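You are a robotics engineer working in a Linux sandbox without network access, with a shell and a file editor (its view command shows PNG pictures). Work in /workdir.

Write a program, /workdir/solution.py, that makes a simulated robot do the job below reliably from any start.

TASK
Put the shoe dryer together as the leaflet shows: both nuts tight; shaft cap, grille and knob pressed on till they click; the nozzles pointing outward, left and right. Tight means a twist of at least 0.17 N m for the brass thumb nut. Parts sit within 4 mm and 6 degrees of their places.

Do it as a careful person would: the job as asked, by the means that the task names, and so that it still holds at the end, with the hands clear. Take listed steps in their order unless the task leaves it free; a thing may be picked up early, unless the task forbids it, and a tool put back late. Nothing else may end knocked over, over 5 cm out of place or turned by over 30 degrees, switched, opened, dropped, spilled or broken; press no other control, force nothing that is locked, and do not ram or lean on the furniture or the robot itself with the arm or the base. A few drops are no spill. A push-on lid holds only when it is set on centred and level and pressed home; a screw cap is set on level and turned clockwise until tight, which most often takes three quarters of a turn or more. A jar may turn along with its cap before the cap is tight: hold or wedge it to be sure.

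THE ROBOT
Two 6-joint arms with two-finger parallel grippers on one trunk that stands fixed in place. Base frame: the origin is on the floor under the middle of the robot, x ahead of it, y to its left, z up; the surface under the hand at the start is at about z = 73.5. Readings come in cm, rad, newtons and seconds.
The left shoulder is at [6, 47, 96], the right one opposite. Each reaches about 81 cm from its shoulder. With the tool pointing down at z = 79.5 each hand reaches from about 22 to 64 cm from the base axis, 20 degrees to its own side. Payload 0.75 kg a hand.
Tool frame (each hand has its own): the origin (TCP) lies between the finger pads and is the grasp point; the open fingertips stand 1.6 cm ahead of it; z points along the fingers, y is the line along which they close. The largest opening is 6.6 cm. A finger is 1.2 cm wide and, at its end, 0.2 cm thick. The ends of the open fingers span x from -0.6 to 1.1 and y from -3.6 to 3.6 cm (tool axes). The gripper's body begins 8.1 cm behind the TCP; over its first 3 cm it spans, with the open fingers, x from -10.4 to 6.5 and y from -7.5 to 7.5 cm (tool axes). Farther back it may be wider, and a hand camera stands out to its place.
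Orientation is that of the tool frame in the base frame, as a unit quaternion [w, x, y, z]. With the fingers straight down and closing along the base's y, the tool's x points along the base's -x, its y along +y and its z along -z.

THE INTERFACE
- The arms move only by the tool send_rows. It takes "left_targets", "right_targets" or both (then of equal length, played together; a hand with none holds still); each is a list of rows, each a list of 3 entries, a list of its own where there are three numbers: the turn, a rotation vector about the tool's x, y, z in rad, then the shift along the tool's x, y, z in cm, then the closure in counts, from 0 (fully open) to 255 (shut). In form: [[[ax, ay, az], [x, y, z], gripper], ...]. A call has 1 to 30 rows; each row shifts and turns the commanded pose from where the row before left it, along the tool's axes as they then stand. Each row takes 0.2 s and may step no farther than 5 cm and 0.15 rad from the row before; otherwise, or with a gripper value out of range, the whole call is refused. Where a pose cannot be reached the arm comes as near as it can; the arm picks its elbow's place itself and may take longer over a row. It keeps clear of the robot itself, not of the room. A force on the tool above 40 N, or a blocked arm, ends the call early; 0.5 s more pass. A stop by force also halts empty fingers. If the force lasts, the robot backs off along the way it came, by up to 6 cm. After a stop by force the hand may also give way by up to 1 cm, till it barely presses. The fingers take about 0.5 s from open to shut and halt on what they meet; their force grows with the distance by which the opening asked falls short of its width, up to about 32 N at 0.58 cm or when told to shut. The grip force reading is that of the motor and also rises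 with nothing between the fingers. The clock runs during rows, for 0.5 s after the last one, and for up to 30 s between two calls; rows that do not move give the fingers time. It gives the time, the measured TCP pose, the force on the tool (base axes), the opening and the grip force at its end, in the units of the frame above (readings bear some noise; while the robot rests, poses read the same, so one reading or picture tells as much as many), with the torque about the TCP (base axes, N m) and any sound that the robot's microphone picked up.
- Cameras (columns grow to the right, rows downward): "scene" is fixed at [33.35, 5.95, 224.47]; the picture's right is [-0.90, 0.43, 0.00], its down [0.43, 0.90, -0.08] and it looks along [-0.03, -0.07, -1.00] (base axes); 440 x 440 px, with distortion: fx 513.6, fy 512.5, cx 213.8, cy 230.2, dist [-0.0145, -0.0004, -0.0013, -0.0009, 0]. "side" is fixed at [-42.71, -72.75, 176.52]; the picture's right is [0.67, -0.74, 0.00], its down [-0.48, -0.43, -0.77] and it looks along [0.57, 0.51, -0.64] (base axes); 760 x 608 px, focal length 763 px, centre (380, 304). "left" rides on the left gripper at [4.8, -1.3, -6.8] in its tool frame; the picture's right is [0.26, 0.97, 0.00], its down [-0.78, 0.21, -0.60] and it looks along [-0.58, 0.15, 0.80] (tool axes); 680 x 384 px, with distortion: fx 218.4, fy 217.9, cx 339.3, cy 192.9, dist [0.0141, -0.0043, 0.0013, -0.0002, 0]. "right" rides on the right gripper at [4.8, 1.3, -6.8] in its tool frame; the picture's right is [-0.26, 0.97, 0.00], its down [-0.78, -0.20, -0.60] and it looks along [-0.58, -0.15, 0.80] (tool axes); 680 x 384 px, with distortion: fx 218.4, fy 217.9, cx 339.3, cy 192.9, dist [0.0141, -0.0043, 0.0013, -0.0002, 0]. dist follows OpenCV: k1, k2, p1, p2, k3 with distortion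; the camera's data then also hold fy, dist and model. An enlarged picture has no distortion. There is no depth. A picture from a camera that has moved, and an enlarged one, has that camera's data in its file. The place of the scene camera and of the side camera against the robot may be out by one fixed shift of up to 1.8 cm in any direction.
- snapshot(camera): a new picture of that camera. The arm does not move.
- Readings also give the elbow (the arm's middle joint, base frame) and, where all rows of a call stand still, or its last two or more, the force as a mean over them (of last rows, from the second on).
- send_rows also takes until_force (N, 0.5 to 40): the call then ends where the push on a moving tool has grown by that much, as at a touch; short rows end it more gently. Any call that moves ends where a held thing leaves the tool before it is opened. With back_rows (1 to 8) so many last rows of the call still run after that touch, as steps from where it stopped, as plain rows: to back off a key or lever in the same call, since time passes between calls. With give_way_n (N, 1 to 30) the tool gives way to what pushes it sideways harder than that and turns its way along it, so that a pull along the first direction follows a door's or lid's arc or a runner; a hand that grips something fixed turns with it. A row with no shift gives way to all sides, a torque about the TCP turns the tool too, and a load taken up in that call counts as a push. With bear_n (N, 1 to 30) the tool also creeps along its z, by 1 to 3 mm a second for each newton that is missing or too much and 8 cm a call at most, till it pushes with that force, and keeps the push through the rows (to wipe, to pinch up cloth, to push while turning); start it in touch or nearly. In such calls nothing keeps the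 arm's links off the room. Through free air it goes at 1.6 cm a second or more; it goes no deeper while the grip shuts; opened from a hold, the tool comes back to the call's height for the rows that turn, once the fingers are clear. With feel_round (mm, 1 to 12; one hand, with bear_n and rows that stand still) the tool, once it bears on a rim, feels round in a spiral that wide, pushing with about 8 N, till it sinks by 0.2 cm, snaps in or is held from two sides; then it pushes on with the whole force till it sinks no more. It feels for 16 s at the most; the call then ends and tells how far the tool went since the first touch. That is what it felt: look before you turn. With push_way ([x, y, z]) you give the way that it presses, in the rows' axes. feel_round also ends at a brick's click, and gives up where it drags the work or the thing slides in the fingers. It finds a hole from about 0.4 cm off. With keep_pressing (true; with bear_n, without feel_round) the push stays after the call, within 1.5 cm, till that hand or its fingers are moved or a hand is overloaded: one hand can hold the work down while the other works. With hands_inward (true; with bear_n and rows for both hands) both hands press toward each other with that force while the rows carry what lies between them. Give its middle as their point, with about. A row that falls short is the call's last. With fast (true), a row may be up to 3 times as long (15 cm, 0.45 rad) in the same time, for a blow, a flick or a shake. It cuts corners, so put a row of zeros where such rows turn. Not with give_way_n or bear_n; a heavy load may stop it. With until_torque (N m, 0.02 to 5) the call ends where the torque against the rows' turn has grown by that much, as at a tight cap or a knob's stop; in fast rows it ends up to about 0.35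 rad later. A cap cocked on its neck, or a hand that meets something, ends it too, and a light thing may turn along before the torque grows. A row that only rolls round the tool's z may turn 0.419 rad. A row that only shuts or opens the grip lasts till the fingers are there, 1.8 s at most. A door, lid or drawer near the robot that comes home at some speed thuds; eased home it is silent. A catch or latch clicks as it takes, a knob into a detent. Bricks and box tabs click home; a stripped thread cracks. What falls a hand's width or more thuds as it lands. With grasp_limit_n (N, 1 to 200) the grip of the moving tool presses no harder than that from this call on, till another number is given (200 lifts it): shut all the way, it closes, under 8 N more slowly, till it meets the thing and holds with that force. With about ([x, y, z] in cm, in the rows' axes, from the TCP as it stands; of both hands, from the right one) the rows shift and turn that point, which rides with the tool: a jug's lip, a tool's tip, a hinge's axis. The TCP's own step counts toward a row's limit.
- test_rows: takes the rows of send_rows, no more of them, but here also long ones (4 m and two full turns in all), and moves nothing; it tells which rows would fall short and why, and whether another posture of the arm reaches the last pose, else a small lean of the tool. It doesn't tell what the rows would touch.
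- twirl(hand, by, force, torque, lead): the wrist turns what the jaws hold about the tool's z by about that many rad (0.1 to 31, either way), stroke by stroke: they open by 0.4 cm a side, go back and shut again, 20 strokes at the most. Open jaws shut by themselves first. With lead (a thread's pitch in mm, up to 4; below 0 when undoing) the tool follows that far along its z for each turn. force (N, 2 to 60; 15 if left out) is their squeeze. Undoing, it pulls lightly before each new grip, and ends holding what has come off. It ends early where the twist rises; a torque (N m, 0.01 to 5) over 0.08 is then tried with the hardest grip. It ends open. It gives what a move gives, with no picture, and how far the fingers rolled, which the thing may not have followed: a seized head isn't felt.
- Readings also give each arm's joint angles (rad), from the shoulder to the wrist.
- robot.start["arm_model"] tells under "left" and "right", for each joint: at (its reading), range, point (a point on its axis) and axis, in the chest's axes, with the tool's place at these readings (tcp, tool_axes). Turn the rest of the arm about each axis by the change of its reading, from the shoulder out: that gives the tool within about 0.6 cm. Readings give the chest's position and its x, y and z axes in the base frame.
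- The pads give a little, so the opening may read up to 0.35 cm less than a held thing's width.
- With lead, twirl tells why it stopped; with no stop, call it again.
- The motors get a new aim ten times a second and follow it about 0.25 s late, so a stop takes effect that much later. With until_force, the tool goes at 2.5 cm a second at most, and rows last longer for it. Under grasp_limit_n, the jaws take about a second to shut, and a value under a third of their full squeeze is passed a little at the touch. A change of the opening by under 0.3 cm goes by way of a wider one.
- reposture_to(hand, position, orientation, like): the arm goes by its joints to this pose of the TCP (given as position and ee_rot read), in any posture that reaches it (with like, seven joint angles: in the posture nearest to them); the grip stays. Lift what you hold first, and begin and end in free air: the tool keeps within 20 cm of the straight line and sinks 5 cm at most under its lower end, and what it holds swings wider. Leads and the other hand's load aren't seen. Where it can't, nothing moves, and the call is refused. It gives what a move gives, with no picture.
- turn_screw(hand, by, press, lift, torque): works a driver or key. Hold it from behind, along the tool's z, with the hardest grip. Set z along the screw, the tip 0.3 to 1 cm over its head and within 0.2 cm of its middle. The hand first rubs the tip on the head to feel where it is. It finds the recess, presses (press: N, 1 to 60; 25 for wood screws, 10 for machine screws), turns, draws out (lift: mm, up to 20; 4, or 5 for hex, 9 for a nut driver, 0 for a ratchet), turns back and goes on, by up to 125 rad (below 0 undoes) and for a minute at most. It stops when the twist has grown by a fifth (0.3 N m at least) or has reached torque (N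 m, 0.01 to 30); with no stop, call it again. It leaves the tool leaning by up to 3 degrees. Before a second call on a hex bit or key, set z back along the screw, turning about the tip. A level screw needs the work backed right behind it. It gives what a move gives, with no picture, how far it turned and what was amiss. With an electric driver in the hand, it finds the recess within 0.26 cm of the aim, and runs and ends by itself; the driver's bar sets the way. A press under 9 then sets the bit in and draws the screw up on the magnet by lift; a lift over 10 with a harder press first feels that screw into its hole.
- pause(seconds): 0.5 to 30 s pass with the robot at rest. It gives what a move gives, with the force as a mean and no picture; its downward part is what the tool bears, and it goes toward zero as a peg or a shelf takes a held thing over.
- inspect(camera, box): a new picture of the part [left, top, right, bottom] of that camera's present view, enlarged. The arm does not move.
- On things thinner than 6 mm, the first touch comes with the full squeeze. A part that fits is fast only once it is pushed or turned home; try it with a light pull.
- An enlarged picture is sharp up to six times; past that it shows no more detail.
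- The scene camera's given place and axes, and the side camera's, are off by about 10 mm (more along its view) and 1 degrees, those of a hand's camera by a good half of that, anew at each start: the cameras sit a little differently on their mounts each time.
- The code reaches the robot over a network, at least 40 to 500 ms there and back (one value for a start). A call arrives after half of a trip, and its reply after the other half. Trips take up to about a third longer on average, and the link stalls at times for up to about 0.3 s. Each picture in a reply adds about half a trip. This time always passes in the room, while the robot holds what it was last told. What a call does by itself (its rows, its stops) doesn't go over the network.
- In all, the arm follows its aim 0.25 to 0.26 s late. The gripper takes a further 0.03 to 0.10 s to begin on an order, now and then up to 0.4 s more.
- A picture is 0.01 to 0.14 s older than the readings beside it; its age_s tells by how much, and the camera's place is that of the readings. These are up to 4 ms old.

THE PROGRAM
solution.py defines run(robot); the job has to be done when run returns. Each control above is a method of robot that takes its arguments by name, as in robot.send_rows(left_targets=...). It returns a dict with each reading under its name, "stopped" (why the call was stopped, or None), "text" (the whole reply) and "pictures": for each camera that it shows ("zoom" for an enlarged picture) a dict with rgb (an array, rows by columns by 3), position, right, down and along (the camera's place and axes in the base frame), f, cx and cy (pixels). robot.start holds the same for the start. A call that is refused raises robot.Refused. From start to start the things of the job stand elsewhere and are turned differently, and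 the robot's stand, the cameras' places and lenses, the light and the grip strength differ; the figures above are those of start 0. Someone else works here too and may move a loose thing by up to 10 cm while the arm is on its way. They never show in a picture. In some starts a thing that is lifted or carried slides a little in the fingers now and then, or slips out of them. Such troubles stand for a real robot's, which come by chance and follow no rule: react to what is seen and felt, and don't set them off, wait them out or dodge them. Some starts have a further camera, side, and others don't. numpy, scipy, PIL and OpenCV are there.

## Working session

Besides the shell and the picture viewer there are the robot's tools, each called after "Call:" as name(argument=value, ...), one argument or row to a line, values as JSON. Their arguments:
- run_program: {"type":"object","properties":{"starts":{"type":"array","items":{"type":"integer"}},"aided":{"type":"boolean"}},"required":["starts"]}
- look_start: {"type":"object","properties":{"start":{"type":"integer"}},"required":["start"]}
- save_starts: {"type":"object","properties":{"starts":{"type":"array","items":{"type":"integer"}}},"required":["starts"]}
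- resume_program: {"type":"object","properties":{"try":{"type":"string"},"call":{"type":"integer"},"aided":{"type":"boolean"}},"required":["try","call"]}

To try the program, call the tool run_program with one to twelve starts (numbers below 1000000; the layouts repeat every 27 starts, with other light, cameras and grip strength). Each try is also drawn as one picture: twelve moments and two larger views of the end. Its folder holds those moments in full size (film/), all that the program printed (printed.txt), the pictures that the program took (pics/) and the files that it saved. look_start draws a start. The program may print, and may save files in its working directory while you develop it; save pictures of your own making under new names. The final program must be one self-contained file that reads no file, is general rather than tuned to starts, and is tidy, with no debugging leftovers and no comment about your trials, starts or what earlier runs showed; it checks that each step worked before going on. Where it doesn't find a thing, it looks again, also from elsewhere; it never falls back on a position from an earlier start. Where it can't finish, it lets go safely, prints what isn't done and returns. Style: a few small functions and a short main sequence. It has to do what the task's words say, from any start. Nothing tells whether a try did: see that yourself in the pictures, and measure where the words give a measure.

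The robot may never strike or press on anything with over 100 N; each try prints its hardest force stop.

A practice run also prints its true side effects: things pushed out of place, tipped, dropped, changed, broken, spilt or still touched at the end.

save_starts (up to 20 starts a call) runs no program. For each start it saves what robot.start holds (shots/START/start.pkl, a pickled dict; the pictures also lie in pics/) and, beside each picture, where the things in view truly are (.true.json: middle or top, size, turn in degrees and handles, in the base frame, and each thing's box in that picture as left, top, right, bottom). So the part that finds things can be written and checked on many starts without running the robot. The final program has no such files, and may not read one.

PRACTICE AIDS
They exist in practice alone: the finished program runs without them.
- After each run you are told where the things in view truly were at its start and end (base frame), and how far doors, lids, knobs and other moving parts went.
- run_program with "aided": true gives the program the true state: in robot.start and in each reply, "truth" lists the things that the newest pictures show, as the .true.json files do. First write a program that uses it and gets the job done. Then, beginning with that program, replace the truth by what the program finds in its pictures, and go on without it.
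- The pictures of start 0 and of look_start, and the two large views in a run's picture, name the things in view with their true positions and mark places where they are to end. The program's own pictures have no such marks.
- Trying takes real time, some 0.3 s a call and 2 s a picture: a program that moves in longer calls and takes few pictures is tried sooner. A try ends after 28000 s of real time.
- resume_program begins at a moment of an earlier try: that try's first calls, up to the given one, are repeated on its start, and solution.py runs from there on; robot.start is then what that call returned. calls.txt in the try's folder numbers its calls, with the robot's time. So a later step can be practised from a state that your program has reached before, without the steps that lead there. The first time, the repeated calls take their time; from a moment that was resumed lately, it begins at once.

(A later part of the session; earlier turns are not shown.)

```bash
cd /workdir && awk '/TIGHTEN/{p=1} /== done nut/{p=0} p' runs/029_start46/log.txt | grep -v "\[o[0-9]\|travel\|found\|track" | cut -c1-150 | head -60;  for s in 31 47 28; do echo == $s; grep -B1 -A0 "wrench" runs/029_start$s/log.txt | cut -c1-130; done
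```

```text
TIGHTEN left 3.4 3.9000000000000012 [ 0. -0. -1.]
   ease 1.72 left 0.16 [0.5 0.2 2.1] None
  at pick [-0.11  0.02 -0.11]
   stroke 3.8 twist 0.01 idle 0.02 [2.3 0.1 2.2] 2.31 None
   nut [-0.02 -0.02  0.15] tool [-0.32  0.25 -0.48  0.9   0.62 -0.1 ]
   ease 0.61 left 0.5 [ 5.4 -5.1 -0.7] None
   ease 0.5 left 0.1 [ 5.2 -6.  -1.6] None
   stroke 7.6 twist 0.05 idle -0.03 [ 1.5 -1.4 -0.6] 2.33 None
   nut [-0.01 -0.01  0.15] tool [-0.05 -0.02  0.43 -0.6   0.29  0.52]
   ease 0.43 left 0.3 [ 2.6 -2.2 -0.5] stopped in row 1 (left hand): the force 
   stroke 11.4 twist 0.04 idle 0.02 [ 1.8  0.6 -0.1] 2.35 None
   nut [ 0.23 -0.1   0.02] tool [-0.24 -0.1  -0.23 -1.15  0.91  1.59]
   ease 0.35 left 0.27 [ 1.2 -0.9  0.2] stopped in row 1 (left hand): the force 
   stroke 15.2 twist 0.05 idle -0.01 [ 3.3 -2.2  2.3] 2.35 None
   nut [ 0.5  -0.16  0.07] tool [-0.24  0.04  0.12 -1.51  1.13  1.49]
   stroke 19.0 twist 0.06 idle 0.06 [-2.3  3.8  0.3] 2.35 None
   nut [ 0.5  -0.17  0.06] tool [-0.01  0.02 -0.02 -1.75  0.55  2.09]
   stroke 22.7 twist 0.08 idle 0.01 [0.2 1.7 0.1] 2.35 None
   nut [ 0.51 -0.17  0.07] tool [ 0.01 -0.04  0.07 -1.91  0.7   2.12]
   stroke 26.5 twist 0.06 idle 0.01 [-2.5  3.4 -0.1] 2.34 None
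   nut [ 0.55 -0.22  0.13] tool [-0.06 -0.05  0.05 -2.05  0.69  1.7 ]
   stroke 30.3 twist 0.05 idle 0.02 [1.2 1.7 0.5] 2.33 None
   nut [ 0.59 -0.24  0.18] tool [ 0.01 -0.08  0.12 -2.14  0.6   1.96]
   stroke 34.1 twist 0.06 idle 0.03 [0.5 0.5 3.3] 2.34 None
   nut [ 0.58 -0.18  0.06] tool [ 0.02 -0.06  0.01 -2.23  0.68  2.27]
   ease 0.03 left 0.27 [-5.4  5.8  0.5] None
   ease 0.27 left 0.13 [-6.7  5.4  0.9] None
   stroke 37.9 twist 0.01 idle 0.03 [1.4 0.3 1.5] 2.32 None
   nut [ 0.58 -0.2   0.01] tool [-0.16  0.03 -0.47  0.6   0.43  0.52]
   ease 0.49 left 0.56 [-0.8  0.8 -0.1] stopped in row 1 (left hand): the force 
   stroke 41.7 twist 0.03 idle -0.01 [-0.8  2.3 -0.2] 2.01 None
   nut [ 0.59 -0.23  0.11] tool [-0.04  0.06  0.75  1.4   0.78  0.74]
   ease 0.76 left 0.74 [ 4.4 -4.7 -0.7] None
   ease 0.74 left 0.76 [ 4.8 -6.3  1.9] None
   ease 0.76 left 0.69 [ 0.3 -0.1 -3.4] None
   ease 0.69 left 0.23 [-0.2  0.4 -2.2] None
   stroke 42.4 twist -0.06 idle -0.01 [0.5 0.6 0.5] 2.32 stopped in row 7 (left hand): the torque grew by the amount asked; the
    wrench -1.722 twist -0.07 idle -0.01 [-2.2  2.5  0.5] 2.28
    wrench -1.647 twist 0.27 idle -0.01 [-3.7  3.   1. ] 2.28
    wrench -1.598 twist 0.29 idle -0.01 [-2.5 -0.1  3.1] 2.28
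   nut [ 0.66 -0.19  0.09] tool [-0.33 -0.03  0.23  0.63  0.35  1.63]
   ease 0.41 left 0.16 [ 2.7 -3.6  0.5] None
   stroke 42.6 twist -0.16 idle -0.02 [ 0.7 -0.1  0.8] 2.33 stopped in row 3 (left hand): the torque grew by the amount asked; the
    wrench -2.257 twist -0.06 idle -0.02 [ 3.1 -2.4  1.5] 2.31
    wrench -2.191 twist 0.3 idle -0.02 [1.  1.1 0.4] 2.34
  housing 0.7 346 [ 0.72 -0.01 -0.13] [ 0.2   0.22 -1.35]
  TIGHT 2 42.6 [-0.07 -0.02  0.12]
TIGHTEN left 2.7 3.9000000000000012 [ 0. -0. -1.]
   ease 1.99 left 0.12 [ 1.1 -1.1  1.9] None
  at pick [ 0.03 -0.09 -0.06]
   stroke 3.8 twist 0.02 idle 0.02 [-1.4  0.7  3.5] 2.33 None
   nut [-0.22  0.05 -0.05] tool [-0.01 -0.16 -0.51 -0.11  0.43  0.32]
   ease 0.53 left 0.29 [ 3.6 -4.4 -1.9] None
   ease 0.29 left 0.09 [ 3.5 -3.9 -1.3] None
   stroke 7.6 twist 0.07 idle 0.01 [ 2.4 -2.4 -0.6] 2.34 None
   nut [-0.37  0.1   0.13] tool [ 0.18 -0.09  0.24 -0.21 -0.3   0.08]
   stroke 11.4 twist 0.04 idle 0.03 [-0.8  1.6 -2.4] 2.34 None
   nut [-0.36  0.02  0.15] tool [ 0.   -0.13  0.53 -0.49  0.17 -0.04]
   ease 0.55 left 0.14 [0.  0.2 1.4] None
   stroke 15.2 twist 0.07 idle 0.03 [-1.7  3.8  4.1] 2.33 None
== 31
   stroke 38.5 twist -0.12 idle 0.04 [-0.6 -0.7  0.1] 2.29 stopped in row 6 (right hand): the torque grew by the amount asked; th
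    wrench -1.613 twist -0.07 idle 0.04 [-1.1 -2.   0.2] 2.28
    wrench -1.543 twist 0.2 idle 0.04 [0.3 0.7 1.9] 2.28
    wrench -1.492 twist 0.23 idle 0.04 [2.3 3.2 7.6] 2.28
    wrench -1.446 twist 0.23 idle 0.04 [3.6 0.2 7.1] 2.27
    wrench -1.395 twist 0.25 idle 0.04 [1.4 0.  2.6] 2.27
    wrench -1.351 twist 0.31 idle 0.04 [ 2.2 -0.5  2.8] 2.27
--
   stroke 38.7 twist -0.26 idle 0.01 [-1.7 -2.2  0.3] 2.3 stopped in row 3 (right hand): the torque grew by the amount asked; th
    wrench -1.976 twist -0.11 idle 0.01 [ 0.3 -0.7 -0.6] 2.3
    wrench -1.914 twist 0.32 idle 0.01 [2.  2.3 7.4] 2.31
--
   stroke 38.1 twist -0.22 idle 0.02 [-1.6 -1.5 -0.1] 2.35 stopped in row 3 (right hand): the torque grew by the amount asked; th
    wrench -1.986 twist -0.11 idle 0.02 [-0.7 -1.4 -0.7] 2.28
    wrench -1.92 twist 0.26 idle 0.02 [0.6 1.6 1.1] 2.28
    wrench -1.868 twist 0.26 idle 0.02 [-0.8 -0.2 -0.7] 2.28
    wrench -1.828 twist 0.38 idle 0.02 [-2.6 -1.  -0.5] 2.28
--
   stroke 38.1 twist -0.2 idle -0.0 [-1.8 -2.2  1.1] 2.34 stopped in row 2 (right hand): the torque grew by the amount asked; th
    wrench -2.138 twist -0.16 idle -0.0 [-2.5 -1.5  0.6] 2.34
    wrench -2.07 twist 0.09 idle -0.0 [1.3 1.2 1.4] 2.3
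    wrench -1.982 twist 0.22 idle -0.0 [1.  1.6 0.6] 2.3
    wrench -1.929 twist 0.24 idle -0.0 [-1.3  0.4 -0.4] 2.3
    wrench -1.877 twist 0.27 idle -0.0 [0.9 0.7 2.4] 2.3
    wrench -1.839 twist 0.34 idle -0.0 [0.2 0.6 0.5] 2.3
== 47
   stroke 38.2 twist -0.13 idle 0.01 [0.5 1.3 2.9] 2.31 stopped in row 3 (right hand): the torque grew by the amount asked; th
    wrench -2.045 twist -0.06 idle 0.01 [-1.9 -1.4 -3. ] 2.28
    wrench -1.971 twist 0.21 idle 0.01 [-1.4 -2.2 -3. ] 2.28
    wrench -1.925 twist 0.27 idle 0.01 [0.5 0.  0.4] 2.28
    wrench -1.874 twist 0.25 idle 0.01 [ 0.5 -0.9 -0.5] 2.28
    wrench -1.828 twist 0.3 idle 0.01 [-2.  -3.6 -3.7] 2.32
--
   stroke 38.2 twist -0.11 idle 0.01 [-1.7 -1.5 -0.4] 2.4 stopped in row 2 (right hand): the torque grew by the amount asked; th
    wrench -2.274 twist -0.09 idle 0.01 [-0.4 -1.7 -0.1] 2.38
    wrench -2.203 twist 0.23 idle 0.01 [1.  0.5 0.5] 2.42
    wrench -2.141 twist 0.07 idle 0.01 [2.5 2.7 4.8] 2.42
    wrench -2.044 twist 0.06 idle 0.01 [1.9 1.7 1.9] 2.38
    wrench -1.944 twist 0.05 idle 0.01 [-0.3  1.1  0. ] 2.36
    wrench -1.855 twist 0.26 idle 0.01 [-0.4 -1.5  0.7] 2.34
    wrench -1.808 twist 0.29 idle 0.01 [-1.3 -2.2  0.3] 2.34
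--
   stroke 38.3 twist -0.13 idle -0.01 [-1.   3.1  1.3] 2.36 stopped in row 4 (left hand): the torque grew by the amount asked; the
    wrench -1.888 twist -0.08 idle -0.01 [-1.3  1.7  0.3] 2.29
    wrench -1.818 twist 0.19 idle -0.01 [-1.2 -0.1 -0.9] 2.29
    wrench -1.768 twist 0.23 idle -0.01 [-0.3  0.  -0.7] 2.29
    wrench -1.72 twist 0.24 idle -0.01 [-1.6 -0.5 -2.4] 2.31
    wrench -1.666 twist 0.32 idle -0.01 [-0.7  0.3  0.4] 2.31
--
   stroke 38.4 twist -0.03 idle 0.01 [ 0.2  1.9 -0.9] 2.37 stopped in row 2 (left hand): the torque grew by the amount asked; the
    wrench -2.235 twist 0.03 idle 0.01 [0.1 1.1 0. ] 2.34
    wrench -2.159 twist 0.23 idle 0.01 [-0.2 -2.5  1.7] 2.4
    wrench -2.106 twist 0.17 idle 0.01 [0.6 0.4 0.2] 2.4
    wrench -2.06 twist 0.21 idle 0.01 [-1.3  1.   0.5] 2.4
    wrench -2.006 twist 0.16 idle 0.01 [-0.3  0.7 -0.3] 2.39
    wrench -1.954 twist 0.13 idle 0.01 [-0.9  1.1  0.1] 2.39
    wrench -1.853 twist 0.05 idle 0.01 [-0.2  0.5 -0.7] 2.37
    wrench -1.748 twist 0.05 idle 0.01 [ 0.  -0.2 -0.6] 2.33
    wrench -1.662 twist 0.24 idle 0.01 [-0.8  2.5 -0.1] 2.33
    wrench -1.616 twist 0.29 idle 0.01 [-0.9  2.6  1.6] 2.33
== 28
   stroke 38.7 twist -0.14 idle 0.0 [-0.4  0.7  3.4] 2.35 stopped in row 7 (right hand): the torque grew by the amount asked; th
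    wrench -1.596 twist -0.06 idle 0.0 [-3.2 -1.9  0.3] 2.3
    wrench -1.52 twist 0.19 idle 0.0 [0.3 0.2 1.4] 2.3
    wrench -1.472 twist 0.25 idle 0.0 [1.1 1.  2.5] 2.3
    wrench -1.42 twist 0.27 idle 0.0 [2.  0.8 3.6] 2.3
    wrench -1.381 twist 0.3 idle 0.0 [-0.5 -2.6  1.4] 2.3
--
   stroke 39.0 twist -0.06 idle -0.0 [-2.8 -1.5  0.5] 2.29 stopped in row 4 (right hand): the torque grew by the amount asked; th
    wrench -2.023 twist -0.08 idle -0.0 [1.4 2.  2.8] 2.3
    wrench -1.958 twist 0.33 idle -0.0 [2.6 0.  1.7] 2.31
--
   stroke 42.0 twist -0.08 idle 0.04 [-1.5 -2.2 -0.5] 2.3 stopped in row 3 (right hand): the torque grew by the amount asked; th
    wrench -2.048 twist -0.1 idle 0.04 [-1.4 -1.3  0.3] 2.29
    wrench -1.971 twist 0.22 idle 0.04 [-0.5 -0.2  5.8] 2.29
    wrench -1.929 twist 0.24 idle 0.04 [ 0.7 -0.1  4. ] 2.29
    wrench -1.879 twist 0.29 idle 0.04 [1.  0.7 3.2] 2.28
--
   stroke 42.0 twist -0.14 idle 0.02 [-1.7 -1.3 -0.4] 2.41 stopped in row 2 (right hand): the torque grew by the amount asked; th
    wrench -2.287 twist -0.07 idle 0.02 [-2.1 -2.7 -0.4] 2.37
    wrench -2.219 twist 0.19 idle 0.02 [-1.8 -0.6 -0.5] 2.38
    wrench -2.159 twist 0.12 idle 0.02 [-0.2 -0.5  4.1] 2.37
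    wrench -2.056 twist 0.03 idle 0.02 [ 0.8 -0.1  2.5] 2.35
    wrench -1.955 twist -0.0 idle 0.02 [ 1.3 -0.2  1.7] 2.31
    wrench -1.871 twist 0.27 idle 0.02 [ 2.6 -0.5  0.8] 2.32
    wrench -1.823 twist 0.33 idle 0.02 [1.5 0.  1. ] 2.31
```

```bash
cd /workdir && for f in runs/022*/log.txt runs/021*/log.txt runs/020*/log.txt; do echo "== $f"; grep -v "\[o[0-9]" $f | grep -B3 -A2 "heard.*pop" | cut -c1-140; done; echo; sed -n 838,843p runs/029_start28/calls.txt | cut -c1-400; grep -v "\[o[0-9]" runs/029_start46/log.txt | grep -B8 -A3 "TEXT 845" | cut -c1-140
```

```text
== runs/022_start27/log.txt
      16 [-0.08 -0.25] -0.46 [-0.2 -0.5  0.6] [ 0.25  0.1  -0.09]
    TEXT 951 heard: snap
   ease 0.79 left 0.24 [-1.5 -1.1 -3. ] stopped in row 2 (right hand): the force
    TEXT 952 heard: pop
   ease 0.24 left 0.21 [-2.3 -1.   3.5] stopped in row 1 (right hand): the force
    TEXT 953 heard: snap
    TEXT 954 heard: pop
  housing 0.71 195 [ 0.02  0.04 -0.03] [ 0.01 -0.11 -0.09]
  FINAL knob True [-0.01 -0.15 -0.15 -0.03  0.33 -0.  ]
== runs/022_start31/log.txt
== runs/022_start35/log.txt
    TEXT 652 heard: snap
   ease 0.7 left 0.28 [ 0.   0.4 -4.9] stopped in row 2 (right hand): the force
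   ease 0.28 left 0.27 [-0.4 -0.3 -1.9] stopped in row 1 (right hand): the force
    TEXT 654 heard: pop
  housing 0.76 197 [-0.   -0.07 -0.06] [-0.04  0.07  0.05]
  FINAL knob True [ 0.08 -0.06 -0.06 -0.39  0.26  0.  ]
== runs/022_start46/log.txt
   press 10 [-0.06 -0.   -0.05] [2.9 6.7 8.3] [ 0.58  0.65  0.99  0.89  1.27 -0.01]
    TEXT 253 heard: snap
   press 12 [-0.06 -0.03 -0.14] [-0.3 -1.6 10.2] [0.74 0.75 0.63 0.77 0.7  0.01]
    TEXT 254 heard: pop
  housing 0.65 563 [0.03 0.08 0.01] [-0.   -0.02 -0.15]
  FINAL cap True [-0.03 -0.11 -0.16  0.23 -0.1  -0.  ]
== runs/022_start47/log.txt
== runs/022_start53/log.txt
      24 [0.18 0.09] -0.54 [ 8.3 10.2  3.7] [-0.38  0.47  0.12]
    TEXT 830 heard: snap
   ease 0.68 left 0.35 [ 0.  -3.7 -5.3] stopped in row 2 (right hand): the force
    TEXT 831 heard: pop
   ease 0.35 left 0.5 [-1.9 -4.3  0. ] stopped in row 1 (right hand): the force
  housing 0.55 613 [ 0.01 -0.07 -0.01] [-0.19 -0.07  0.07]
== runs/021_start19/log.txt
== runs/020_start0/log.txt
== runs/020_start19/log.txt
== runs/020_start7/log.txt
== runs/020_start9/log.txt

838 1461.8 s send_rows
839 1462.7 s send_rows
840 1463.6 s send_rows
841 1466.3 s send_rows
842 1467.8 s send_rows
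843 1468.0 s inspect
      5 [ 0.03 -0.02] 0.05 [ 0.6 -0.2  1.3] [-0.35  0.29  0.  ] [0. 0.]
      6 [ 0.03 -0.04] -0.08 [ 0.9 -0.3  1.5] [-0.35  0.28  0.01] [0. 0.]
      7 [ 0.01 -0.01] -0.23 [ 1.8 -1.   2. ] [-0.35  0.28  0.03] [0. 0.]
      8 [0.02 0.06] -0.41 [ 2.3 -1.5  0.9] [-0.31  0.38  0.06] [0. 0.]
   lower [-0.   -0.    0.49] [ 2.3 -1.5  0.9]
   lower [-0.03 -0.03  0.33] [1.7 0.1 1.4]
   lower [ 0.   -0.05  0.14] [ 1.  -0.4  1. ]
   lower [ 0.   -0.04  0.03] [1.9 0.7 2.8]
    TEXT 845 heard: snap
   lower [ 0.01 -0.03 -0.04] [0.3 1.8 2.9]
  housing 0.73 386 [-0.1   0.01 -0.03] [-0.13  0.12 -0.23]
  FINAL knob True [ 0.04  0.02 -0.04  0.41 -0.41  0.  ]
```

```bash
cd /workdir && for s in 31 46 47 28; do echo "=== $s"; grep -v "\[o[0-9]" runs/029_start$s/log.txt | awk '/MOVE (cap|grille)/{p=1; print} /== done/{p=0} p' | grep -B7 -A3 "heard" | cut -c1-130; done
```

```text
=== 31
      13 [-0.05  0.03] -0.47 [-4.   3.8  1.9] [0.07 0.28 0.26] [0. 0.]
   lower [-0.   -0.    0.28] [-4.   3.8  1.9]
   lower [0.02 0.02 0.14] [-2.2  3.   1.8]
   lower [ 0.07 -0.09  0.12] [-7.5 10.4  5.5]
   lower [ 0.08 -0.09  0.11] [-7.5 10.9  5.5]
   lower [ 0.07 -0.1   0.1 ] [-8.1 11.   8.6]
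   press 6 0.09 [ 2.5 -0.7  9.9] [-0.24  1.38  0.81 -0.21 -0.03 -0.08]
    TEXT 147 heard: snap
   press 8 0.02 [-0.8  1.7  5.1] [-0.1   1.16  0.43 -0.27 -0.43  0.07]
  housing 0.62 499 [-0.04  0.    0.13] [ 0.31  0.18 -0.06]
  FINAL cap True [ 0.02 -0.    0.08 -0.3  -0.13  0.  ]
--
      3 [-0.   -0.09] 0.53 [-3.3 -3.4  0.6] [ 0.89 -0.25 -0.04] [0. 0.]
      4 [0.15 0.16] 0.48 [ 0.7 -0.4  0.6] [ 0.26 -0.01  0.04] [0. 0.]
      5 [0.03 0.05] 0.25 [0.9 0.8 1.6] [ 0.26 -0.01  0.05] [0. 0.]
      6 [0.04 0.06] 0.16 [1.2 0.8 1.1] [ 0.26 -0.01  0.05] [0. 0.]
      7 [0.06 0.09] 0.13 [0.8 0.4 2.1] [0.12 0.17 0.05] [0. 0.]
      8 [0.01 0.01] -0.01 [-0.7  1.   1.5] [0.12 0.17 0.06] [0. 0.]
      9 [0.02 0.03] -0.09 [-0.1  0.2  0.9] [0.03 0.1  0.06] [0. 0.]
    TEXT 681 heard: snap
      10 [0.01 0.04] -0.22 [ 0.1 -1.1  7.4] [0.03 0.11 0.06] [0. 0.]
   lower [-0.   -0.    0.06] [ 0.1 -1.1  7.4]
  housing 0.65 272 [ 0.   -0.   -0.02] [-0.1  -0.11 -0.  ]
=== 46
   lower [-0.  -0.   0.3] [-4.2  3.2  1.1]
   lower [0.02 0.02 0.11] [-4.3  2.8  0.9]
   lower [ 0.06 -0.    0.1 ] [-5.   3.   2.8]
   lower [ 0.08 -0.08  0.11] [-3.4  1.9  4.1]
   lower [ 0.09 -0.09  0.1 ] [-3.8  4.7  6.8]
   press 6 0.09 [-0.9  0.8  7.5] [ 0.26  1.46  0.63  0.22 -0.24  0.23]
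   press 8 0.08 [ 3.4 -2.8  9.3] [ 0.24  1.56  0.65  0.26 -0.01  0.3 ]
    TEXT 112 heard: snap
   press 10 0.01 [-4.3  3.5  5.3] [ 0.34  1.41  0.38  0.21 -0.66  0.27]
  housing 0.58 421 [-0.02  0.06  0.01] [0.32 0.15 0.17]
  FINAL cap True [-0.01 -0.04  0.06  0.43  0.62  0.  ]
--
      3 [-0.07 -0.01] 0.19 [1.  1.3 0.8] [ 0.06 -0.11 -0.03] [0. 0.]
      4 [-0.01 -0.05] 0.04 [0.7 0.9 0.7] [ 0.06 -0.11 -0.02] [0. 0.]
      5 [ 0.   -0.06] -0.13 [ 0.6 -0.7  1.1] [ 0.06 -0.11 -0.02] [0. 0.]
      6 [ 0.01 -0.05] -0.23 [-1.9 -4.4  3.4] [ 0.09 -0.22 -0.03] [0. 0.]
      7 [ 0.03 -0.03] -0.23 [-2.  -3.   3.8] [-0.02 -0.26 -0.05] [0. 0.]
      8 [ 0.04 -0.02] -0.23 [-2.7 -4.9  4.2] [-0.02 -0.26 -0.06] [0. 0.]
      9 [ 0.05 -0.01] -0.23 [-3.  -4.4  5.7] [-0.04 -0.26  0.05] [0. 0.]
    TEXT 721 heard: snap
      10 [0.08 0.04] -0.35 [-0.9 -0.7  6.3] [-0.11 -0.04  0.07] [0. 0.]
   lower [-0.   -0.   -0.07] [-0.9 -0.7  6.3]
  housing 0.71 374 [ 0.1   0.05 -0.05] [ 0.37 -0.27  0.15]
=== 47
   lower [-0.   -0.    0.21] [-2.8 -5.8  0.2]
   lower [-0.    0.02  0.21] [-1.  -2.5  1.2]
   lower [-0.01  0.02  0.12] [-0.7 -3.7  1.7]
   lower [-0.    0.03  0.07] [-1.5 -4.   3.4]
   lower [0.02 0.05 0.02] [-0.9 -5.6  5.5]
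   lower [0.03 0.05 0.03] [-2.4 -6.7  7.2]
   lower [0.04 0.07 0.02] [-2.3 -7.5  8.8]
    TEXT 180 heard: snap
   press 6 -0.14 [ 1.7  3.3 11. ] [ 0.14  1.39  0.36  0.23  0.04 -0.04]
  housing 0.52 377 [-0.06 -0.1   0.04] [0.64 0.27 0.06]
  FINAL cap True [ 0.05  0.11 -0.14 -0.74 -0.09 -0.  ]
--
      1 [-0.01  0.04] 0.59 [0.3 2.  1.8] [ 0.22  0.23 -0.15] [0. 0.]
      2 [-0.04 -0.  ] 0.35 [0.2 0.4 1.9] [ 0.32  0.11 -0.15] [0. 0.]
      3 [-0.03  0.03] 0.28 [0.8 2.1 1. ] [ 0.22  0.23 -0.16] [0. 0.]
      4 [-0.02  0.01] 0.11 [0.8 1.1 1.6] [ 0.22  0.23 -0.16] [0. 0.]
      5 [-0.04 -0.01] -0.01 [0.2 1.1 1.6] [ 0.22  0.23 -0.28] [0. 0.]
      6 [-0.02 -0.07] -0.21 [-0.8  0.4  2.5] [ 0.32  0.1  -0.28] [0. 0.]
      7 [ 0.01 -0.04] -0.23 [-0.1 -0.5  4. ] [ 0.22  0.23 -0.28] [0. 0.]
    TEXT 733 heard: snap
      8 [-0.01 -0.03] -0.3 [-0.9 -2.3  2.9] [ 0.21  0.11 -0.28] [0. 0.]
   lower [-0.   -0.   -0.02] [-0.9 -2.3  2.9]
  housing 0.68 230 [ 0.02 -0.01 -0.04] [-0.17 -0.48  0.16]
=== 28
      10 [0.06 0.07] -0.24 [-1.1 -1.8  8.5] [ 0.18 -0.5  -0.12] [0. 0.]
      11 [ 0.02 -0.  ] -0.47 [-0.2 -0.9  2.4] [ 0.1  -0.42 -0.13] [ 0.   -0.04]
   lower [-0.   -0.    0.28] [-0.2 -0.9  2.4]
   lower [-0.01 -0.01  0.12] [ 0.4 -0.3  1. ]
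   lower [-0.02 -0.02  0.09] [-0.5 -0.8  1.3]
   lower [-0.03  0.01 -0.01] [ 0.2 -0.4  3.6]
   lower [-0.02  0.02 -0.03] [-0.1  0.   8. ]
    TEXT 194 heard: snap
   press 6 -0.08 [-1.9 -1.4  8.5] [ 0.12  0.89  0.58 -0.01 -0.77  0.41]
  housing 0.64 429 [-0.01  0.07 -0.09] [0.12 0.12 0.09]
  FINAL cap True [ 0.05 -0.   -0.07 -0.04  0.27  0.  ]
--
      0 [ 0.11 -0.04] 0.77 [1.2 0.9 1.9] [0.64 0.18 0.01] [0. 0.]
      1 [0.01 0.02] 0.57 [2.  0.3 0.8] [0.52 0.07 0.13] [0. 0.]
      2 [-0.02  0.04] 0.4 [1.3 1.6 1.4] [0.52 0.07 0.01] [0. 0.]
      3 [-0.03  0.05] 0.23 [1.5 1.2 1.8] [ 0.52 -0.04  0.01] [0. 0.]
      4 [-0.06  0.01] 0.14 [0.2 0.8 2. ] [0.52 0.07 0.01] [0. 0.]
      5 [-0.07 -0.01] -0.13 [ 0.1 -0.2  0.5] [ 0.63 -0.05  0.01] [0. 0.]
      6 [-0.06  0.02] -0.2 [ 0.  -0.6  3.2] [ 0.63 -0.05  0.01] [0. 0.]
    TEXT 806 heard: snap
      7 [-0.05  0.05] -0.25 [-1.7 -1.2  4. ] [ 0.52 -0.05  0.01] [0. 0.]
   lower [-0.   -0.    0.03] [-1.7 -1.2  4. ]
  housing 0.7 235 [ 0.03  0.04 -0.07] [-0.06 -0.33  0.04]
```

```bash
cd /workdir && for s in 31 47; do echo "=== $s"; grep -v "travel\|found" runs/029_start$s/log.txt | grep -B42 -A14 "Trouble: the nozzle" | cut -c1-130 | awk '/\[o[0-9]/{printf "%s", $1; next} {print}'; done
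```

```text
=== 31
  track nozzle 0.61 144 [-0.02 -0.11 -0.22] [-2.57  0.13 -0.22]
[o228]  track nozzle 0.64 141 [-0.11 -0.08  0.19] [-0.4   0.35 -0.1 ]
[o229]   ease 1.38 left 0.06 [0.8 1.2 1.3] None
  at pick [-0.01 -0.06  0.02]
  hold 0.71 106 3.17 [-0.04 -0.08 -0.2  -0.09  0.6  -1.85]
[o230]  housing 0.87 46 [-0.04 -0.01  0.01] [ 0.01  0.03 -0.06]
[o231]  hold 0.71 115 3.17 [ 0.02  0.01 -0.05 -0.06  0.26 -0.  ]
[o232]  seat 0.6 160 [-0.08  0.08 -0.02] load off [-0.03 -0.05  5.06 -0.96 -0.32  0.54]
[o233]  hold 0.69 115 3.17 [ 0.    0.   -0.    0.04 -0.02  0.19]
[o234]  seat 0.71 88 [ 0.01 -0.02 -0.09] load off [ 0.18 -0.13  3.25 -0.21 -0.68 -0.42]
[o235]      0 [ 0.18 -0.13] 0.95 [1.2 0.3 1.2] [0.21 0.68 0.42] [0. 0.]
      1 [ 0.18 -0.08] 0.62 [0.7 0.5 0.9] [0.07 0.6  0.43] [0. 0.]
      2 [ 0.03 -0.1 ] 0.36 [1.2 0.5 1.3] [0.07 0.61 0.44] [0. 0.]
      3 [ 0.02 -0.02] 0.26 [0.9 0.6 1. ] [0.08 0.61 0.44] [0. 0.]
      4 [-0.01 -0.  ] 0.14 [0.6 1.9 2.5] [0.08 0.61 0.44] [0. 0.]
      5 [-0.02 -0.02] -0.16 [-0.5 -0.8  1.1] [0.3  0.55 0.44] [0. 0.]
      6 [-0.    0.02] -0.24 [ 0.5 -0.3  2. ] [0.19 0.58 0.45] [0. 0.]
      7 [0.01 0.05] -0.35 [1. 1. 1.] [0.08 0.61 0.45] [0. 0.]
      8 [0.01 0.07] -0.43 [-0.2  0.5  1.9] [0.08 0.61 0.46] [0. 0.]
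   lower [-0.   -0.    1.87] [-0.2  0.5  1.9]
   lower [0.01 0.03 1.24] [0.6 1.4 1.2]
   lower [-0.04 -0.07  0.74] [1.  1.8 1.5]
   lower [-0.04 -0.07  0.4 ] [-0.1  1.6  0.2]
   lower [-0.02 -0.02  0.32] [0.6 1.  1.4]
   lower [-0.   -0.02  0.15] [0.9 0.  3.5]
   lower [-0.   -0.02  0.14] [ 0.7 -0.1  9. ]
  hold 0.7 112 3.17 [-0.01  0.    0.02  0.01 -0.54  0.04]
[o236]   in 0.12 [ 0.   -0.01  1.  ]
  housing 0.87 46 [-0.01 -0.    0.  ] [-0.    0.02 -0.08]
[o237]  track nozzle 0.72 121 [-0.5   0.24 -0.31] [ 2.16  5.11 -0.42]
[o238]  FINAL nozzle False [-0.14  0.14 -0.17  2.56  5.33 -0.97]
Trouble: the nozzle does not sit right
  housing 0.59 228 [-0.06 -0.18  0.03] [ 0.02 -0.02  0.15]
[o239][o240]MOVE nozzle right True 3.5 [29.   -4.65 88.93] [-0.09  0.05 -0.99] [29.54 -4.92 86.  ]
  track nozzle 0.71 127 [ 0.42 -0.2   0.16] [-1.19 -4.15 -1.22]
[o241]  track nozzle 0.69 137 [ 0.08 -0.05  0.08] [-0.95 -1.25  0.32]
[o242]   ease 1.47 left 0.31 [0.2 0.2 1. ] None
   ease 0.31 left 0.05 [3.  3.2 0.2] None
  at pick [ 0.05 -0.   -0.02]
  hold 0.7 111 3.21 [ 0.02 -0.01 -0.08 -0.65  0.54 -0.51]
[o243]  housing 0.88 45 [ 0.   -0.02 -0.01] [ 0.01  0.03 -0.07]
=== 47
  at pick [-0.19 -0.27 -0.24]
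  hold 0.52 101 3.28 [-0.31 -0.36 -0.28  1.79 -0.78  0.26]
[o249]  housing 0.76 119 [ 0.07 -0.42  0.02] [ 0.07  0.08 -0.15]
[o250]  hold 0.52 103 3.27 [-0.02 -0.01  0.02 -0.2  -0.35  0.12]
[o251]  seat 0.68 207 [ 0.01  0.3  -0.2 ] load off [-0.18  0.08  5.87  0.61 -1.87  0.35]
[o252]  hold 0.51 105 3.27 [ 0.01  0.    0.1  -0.21  0.93  0.59]
[o253]  seat 0.73 175 [-0.    0.25 -0.23] load off [ 0.01  0.08  2.96 -1.18 -0.44 -0.42]
[o254]      0 [0.01 0.08] 0.66 [0.  0.7 1.4] [1.18 0.44 0.42] [0. 0.]
      1 [ 0.07 -0.04] 0.42 [0.1 1.2 2.1] [1.07 0.25 0.39] [0. 0.]
      2 [ 0.09 -0.  ] 0.3 [1.1 0.9 1.6] [0.98 0.27 0.56] [0. 0.]
      3 [-0.  -0.1] 0.12 [0.9 1.2 1.9] [1.13 0.03 0.67] [0. 0.]
      4 [-0.09  0.06] -0.05 [0.8 1.4 1.8] [ 0.54 -0.    0.51] [0. 0.]
      5 [-0.08  0.04] -0.08 [-0.5  0.3  0.1] [ 0.54 -0.    0.51] [0. 0.]
      6 [-0.04  0.03] -0.1 [0.7 0.  0.2] [ 0.54 -0.    0.51] [0. 0.]
      7 [0.03 0.02] -0.13 [1.2 0.8 0.5] [0.42 0.23 0.5 ] [0. 0.]
      8 [0.08 0.04] -0.25 [ 1.2 -0.2  1.3] [0.44 0.09 0.37] [0. 0.]
      9 [0.06 0.02] -0.39 [0.1 1.  1.8] [0.42 0.23 0.49] [0. 0.]
      10 [ 0.   -0.04] -0.58 [0.9 1.5 2.2] [0.42 0.23 0.49] [0. 0.]
   lower [-0.   -0.    1.72] [0.9 1.5 2.2]
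   lower [-0.07 -0.05  1.23] [0.9 0.8 1.3]
   lower [-0.11 -0.08  0.71] [0.7 0.6 2.1]
   lower [-0.05 -0.06  0.44] [1.  0.4 1. ]
   lower [-0.05 -0.04  0.32] [1.4 1.6 3.1]
   lower [-0.01  0.02  0.3 ] [1.4 1.1 4.1]
   lower [-0.01  0.17  0.29] [ 2.2  1.8 10.1]
   press 6 0.3 [-2.3 -2.   5.5] [ 0.07  0.99  0.46 -0.23 -0.65 -0.25]
   press 8 0.29 [ 0.9  0.6 10.5] [ 0.12  1.15  0.82 -0.41 -0.19 -0.36]
   press 10 0.29 [-0.5 -0.1  8.8] [ 0.1   1.12  0.71 -0.38 -0.33 -0.37]
   press 12 0.29 [-2.1 -0.1  8.5] [ 0.13  1.31  0.96 -0.43 -0.39 -0.35]
  hold 0.53 109 3.27 [ 0.02  0.    0.05 -0.13  0.35  0.23]
[o255]   in 0.24 [ 0.   -0.01  1.  ]
  housing 0.75 132 [0.05 0.13 0.11] [-0.06  0.09 -0.06]
[o256]  track nozzle 0.31 155 [0.89 0.05 0.  ] [ 1.08 -1.31 -0.7 ]
[o257]Trouble: the nozzle is not to be seen in its place
  housing 0.79 54 [ 0.03  0.08 -0.03] [-0.01  0.    0.05]
[o258]  track nozzle 0.61 139 [ 0.09  0.13 -0.34] [-0.04  0.21  8.15]
[o259]  FINAL nozzle False [ 0.3   0.13 -0.34 -0.04  0.21  8.15]
  housing 0.75 220 [ 0.08  0.15 -0.  ] [0.   0.02 0.1 ]
[o260][o261]MOVE nozzle right True 3.3 [ 34.9  -12.15  93.96] [-0. -0. -1.] [ 34.73 -12.66  92.  ]
  track nozzle 0.68 141 [-0.02  0.08  0.04] [ 0.31 -1.04  1.34]
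[o262]  track nozzle 0.61 140 [ 0.07 -0.02 -0.03] [-0.16 -0.16 -0.43]
[o263]   ease 1.65 left 0.05 [0.2 0.9 1.6] None
```

```bash
cd /workdir && cat mo.py; rm -f v/a.png; python mo.py runs/029_start31 560 3 235 236 238 241 242 && cp v/a.png v/b.png; python mo.py runs/029_start47 560 3 248 249 254 255 257 259; python -c "
import cv2,numpy as np
a=cv2.imread('/workdir/v/b.png');b=cv2.imread('/workdir/v/a.png');cv2.imwrite('/workdir/v/a.png',np.r_[a,b])"
```

```text
import sys,cv2,numpy as np
# mo.py dir width cols n...
d=sys.argv[1]; w=int(sys.argv[2]); c=int(sys.argv[3]); ims=[]
for n in sys.argv[4:]:
    im=cv2.imread(f'{d}/o/{int(n):03d}.jpg'); k=w/max(im.shape[:2]); im=cv2.resize(im,None,fx=k,fy=k,interpolation=cv2.INTER_AREA); cv2.putText(im,n,(4,18),0,.6,(0,255,255),2); ims.append(im)
h=max(i.shape[0] for i in ims); ims=[np.pad(i,((0,h-i.shape[0]),(0,w-i.shape[1]),(0,0))) for i in ims]
while len(ims)%c: ims.append(ims[0]*0)
cv2.imwrite('v/a.png',np.vstack([np.hstack(ims[i:i+c]) for i in range(0,len(ims),c)]))
```

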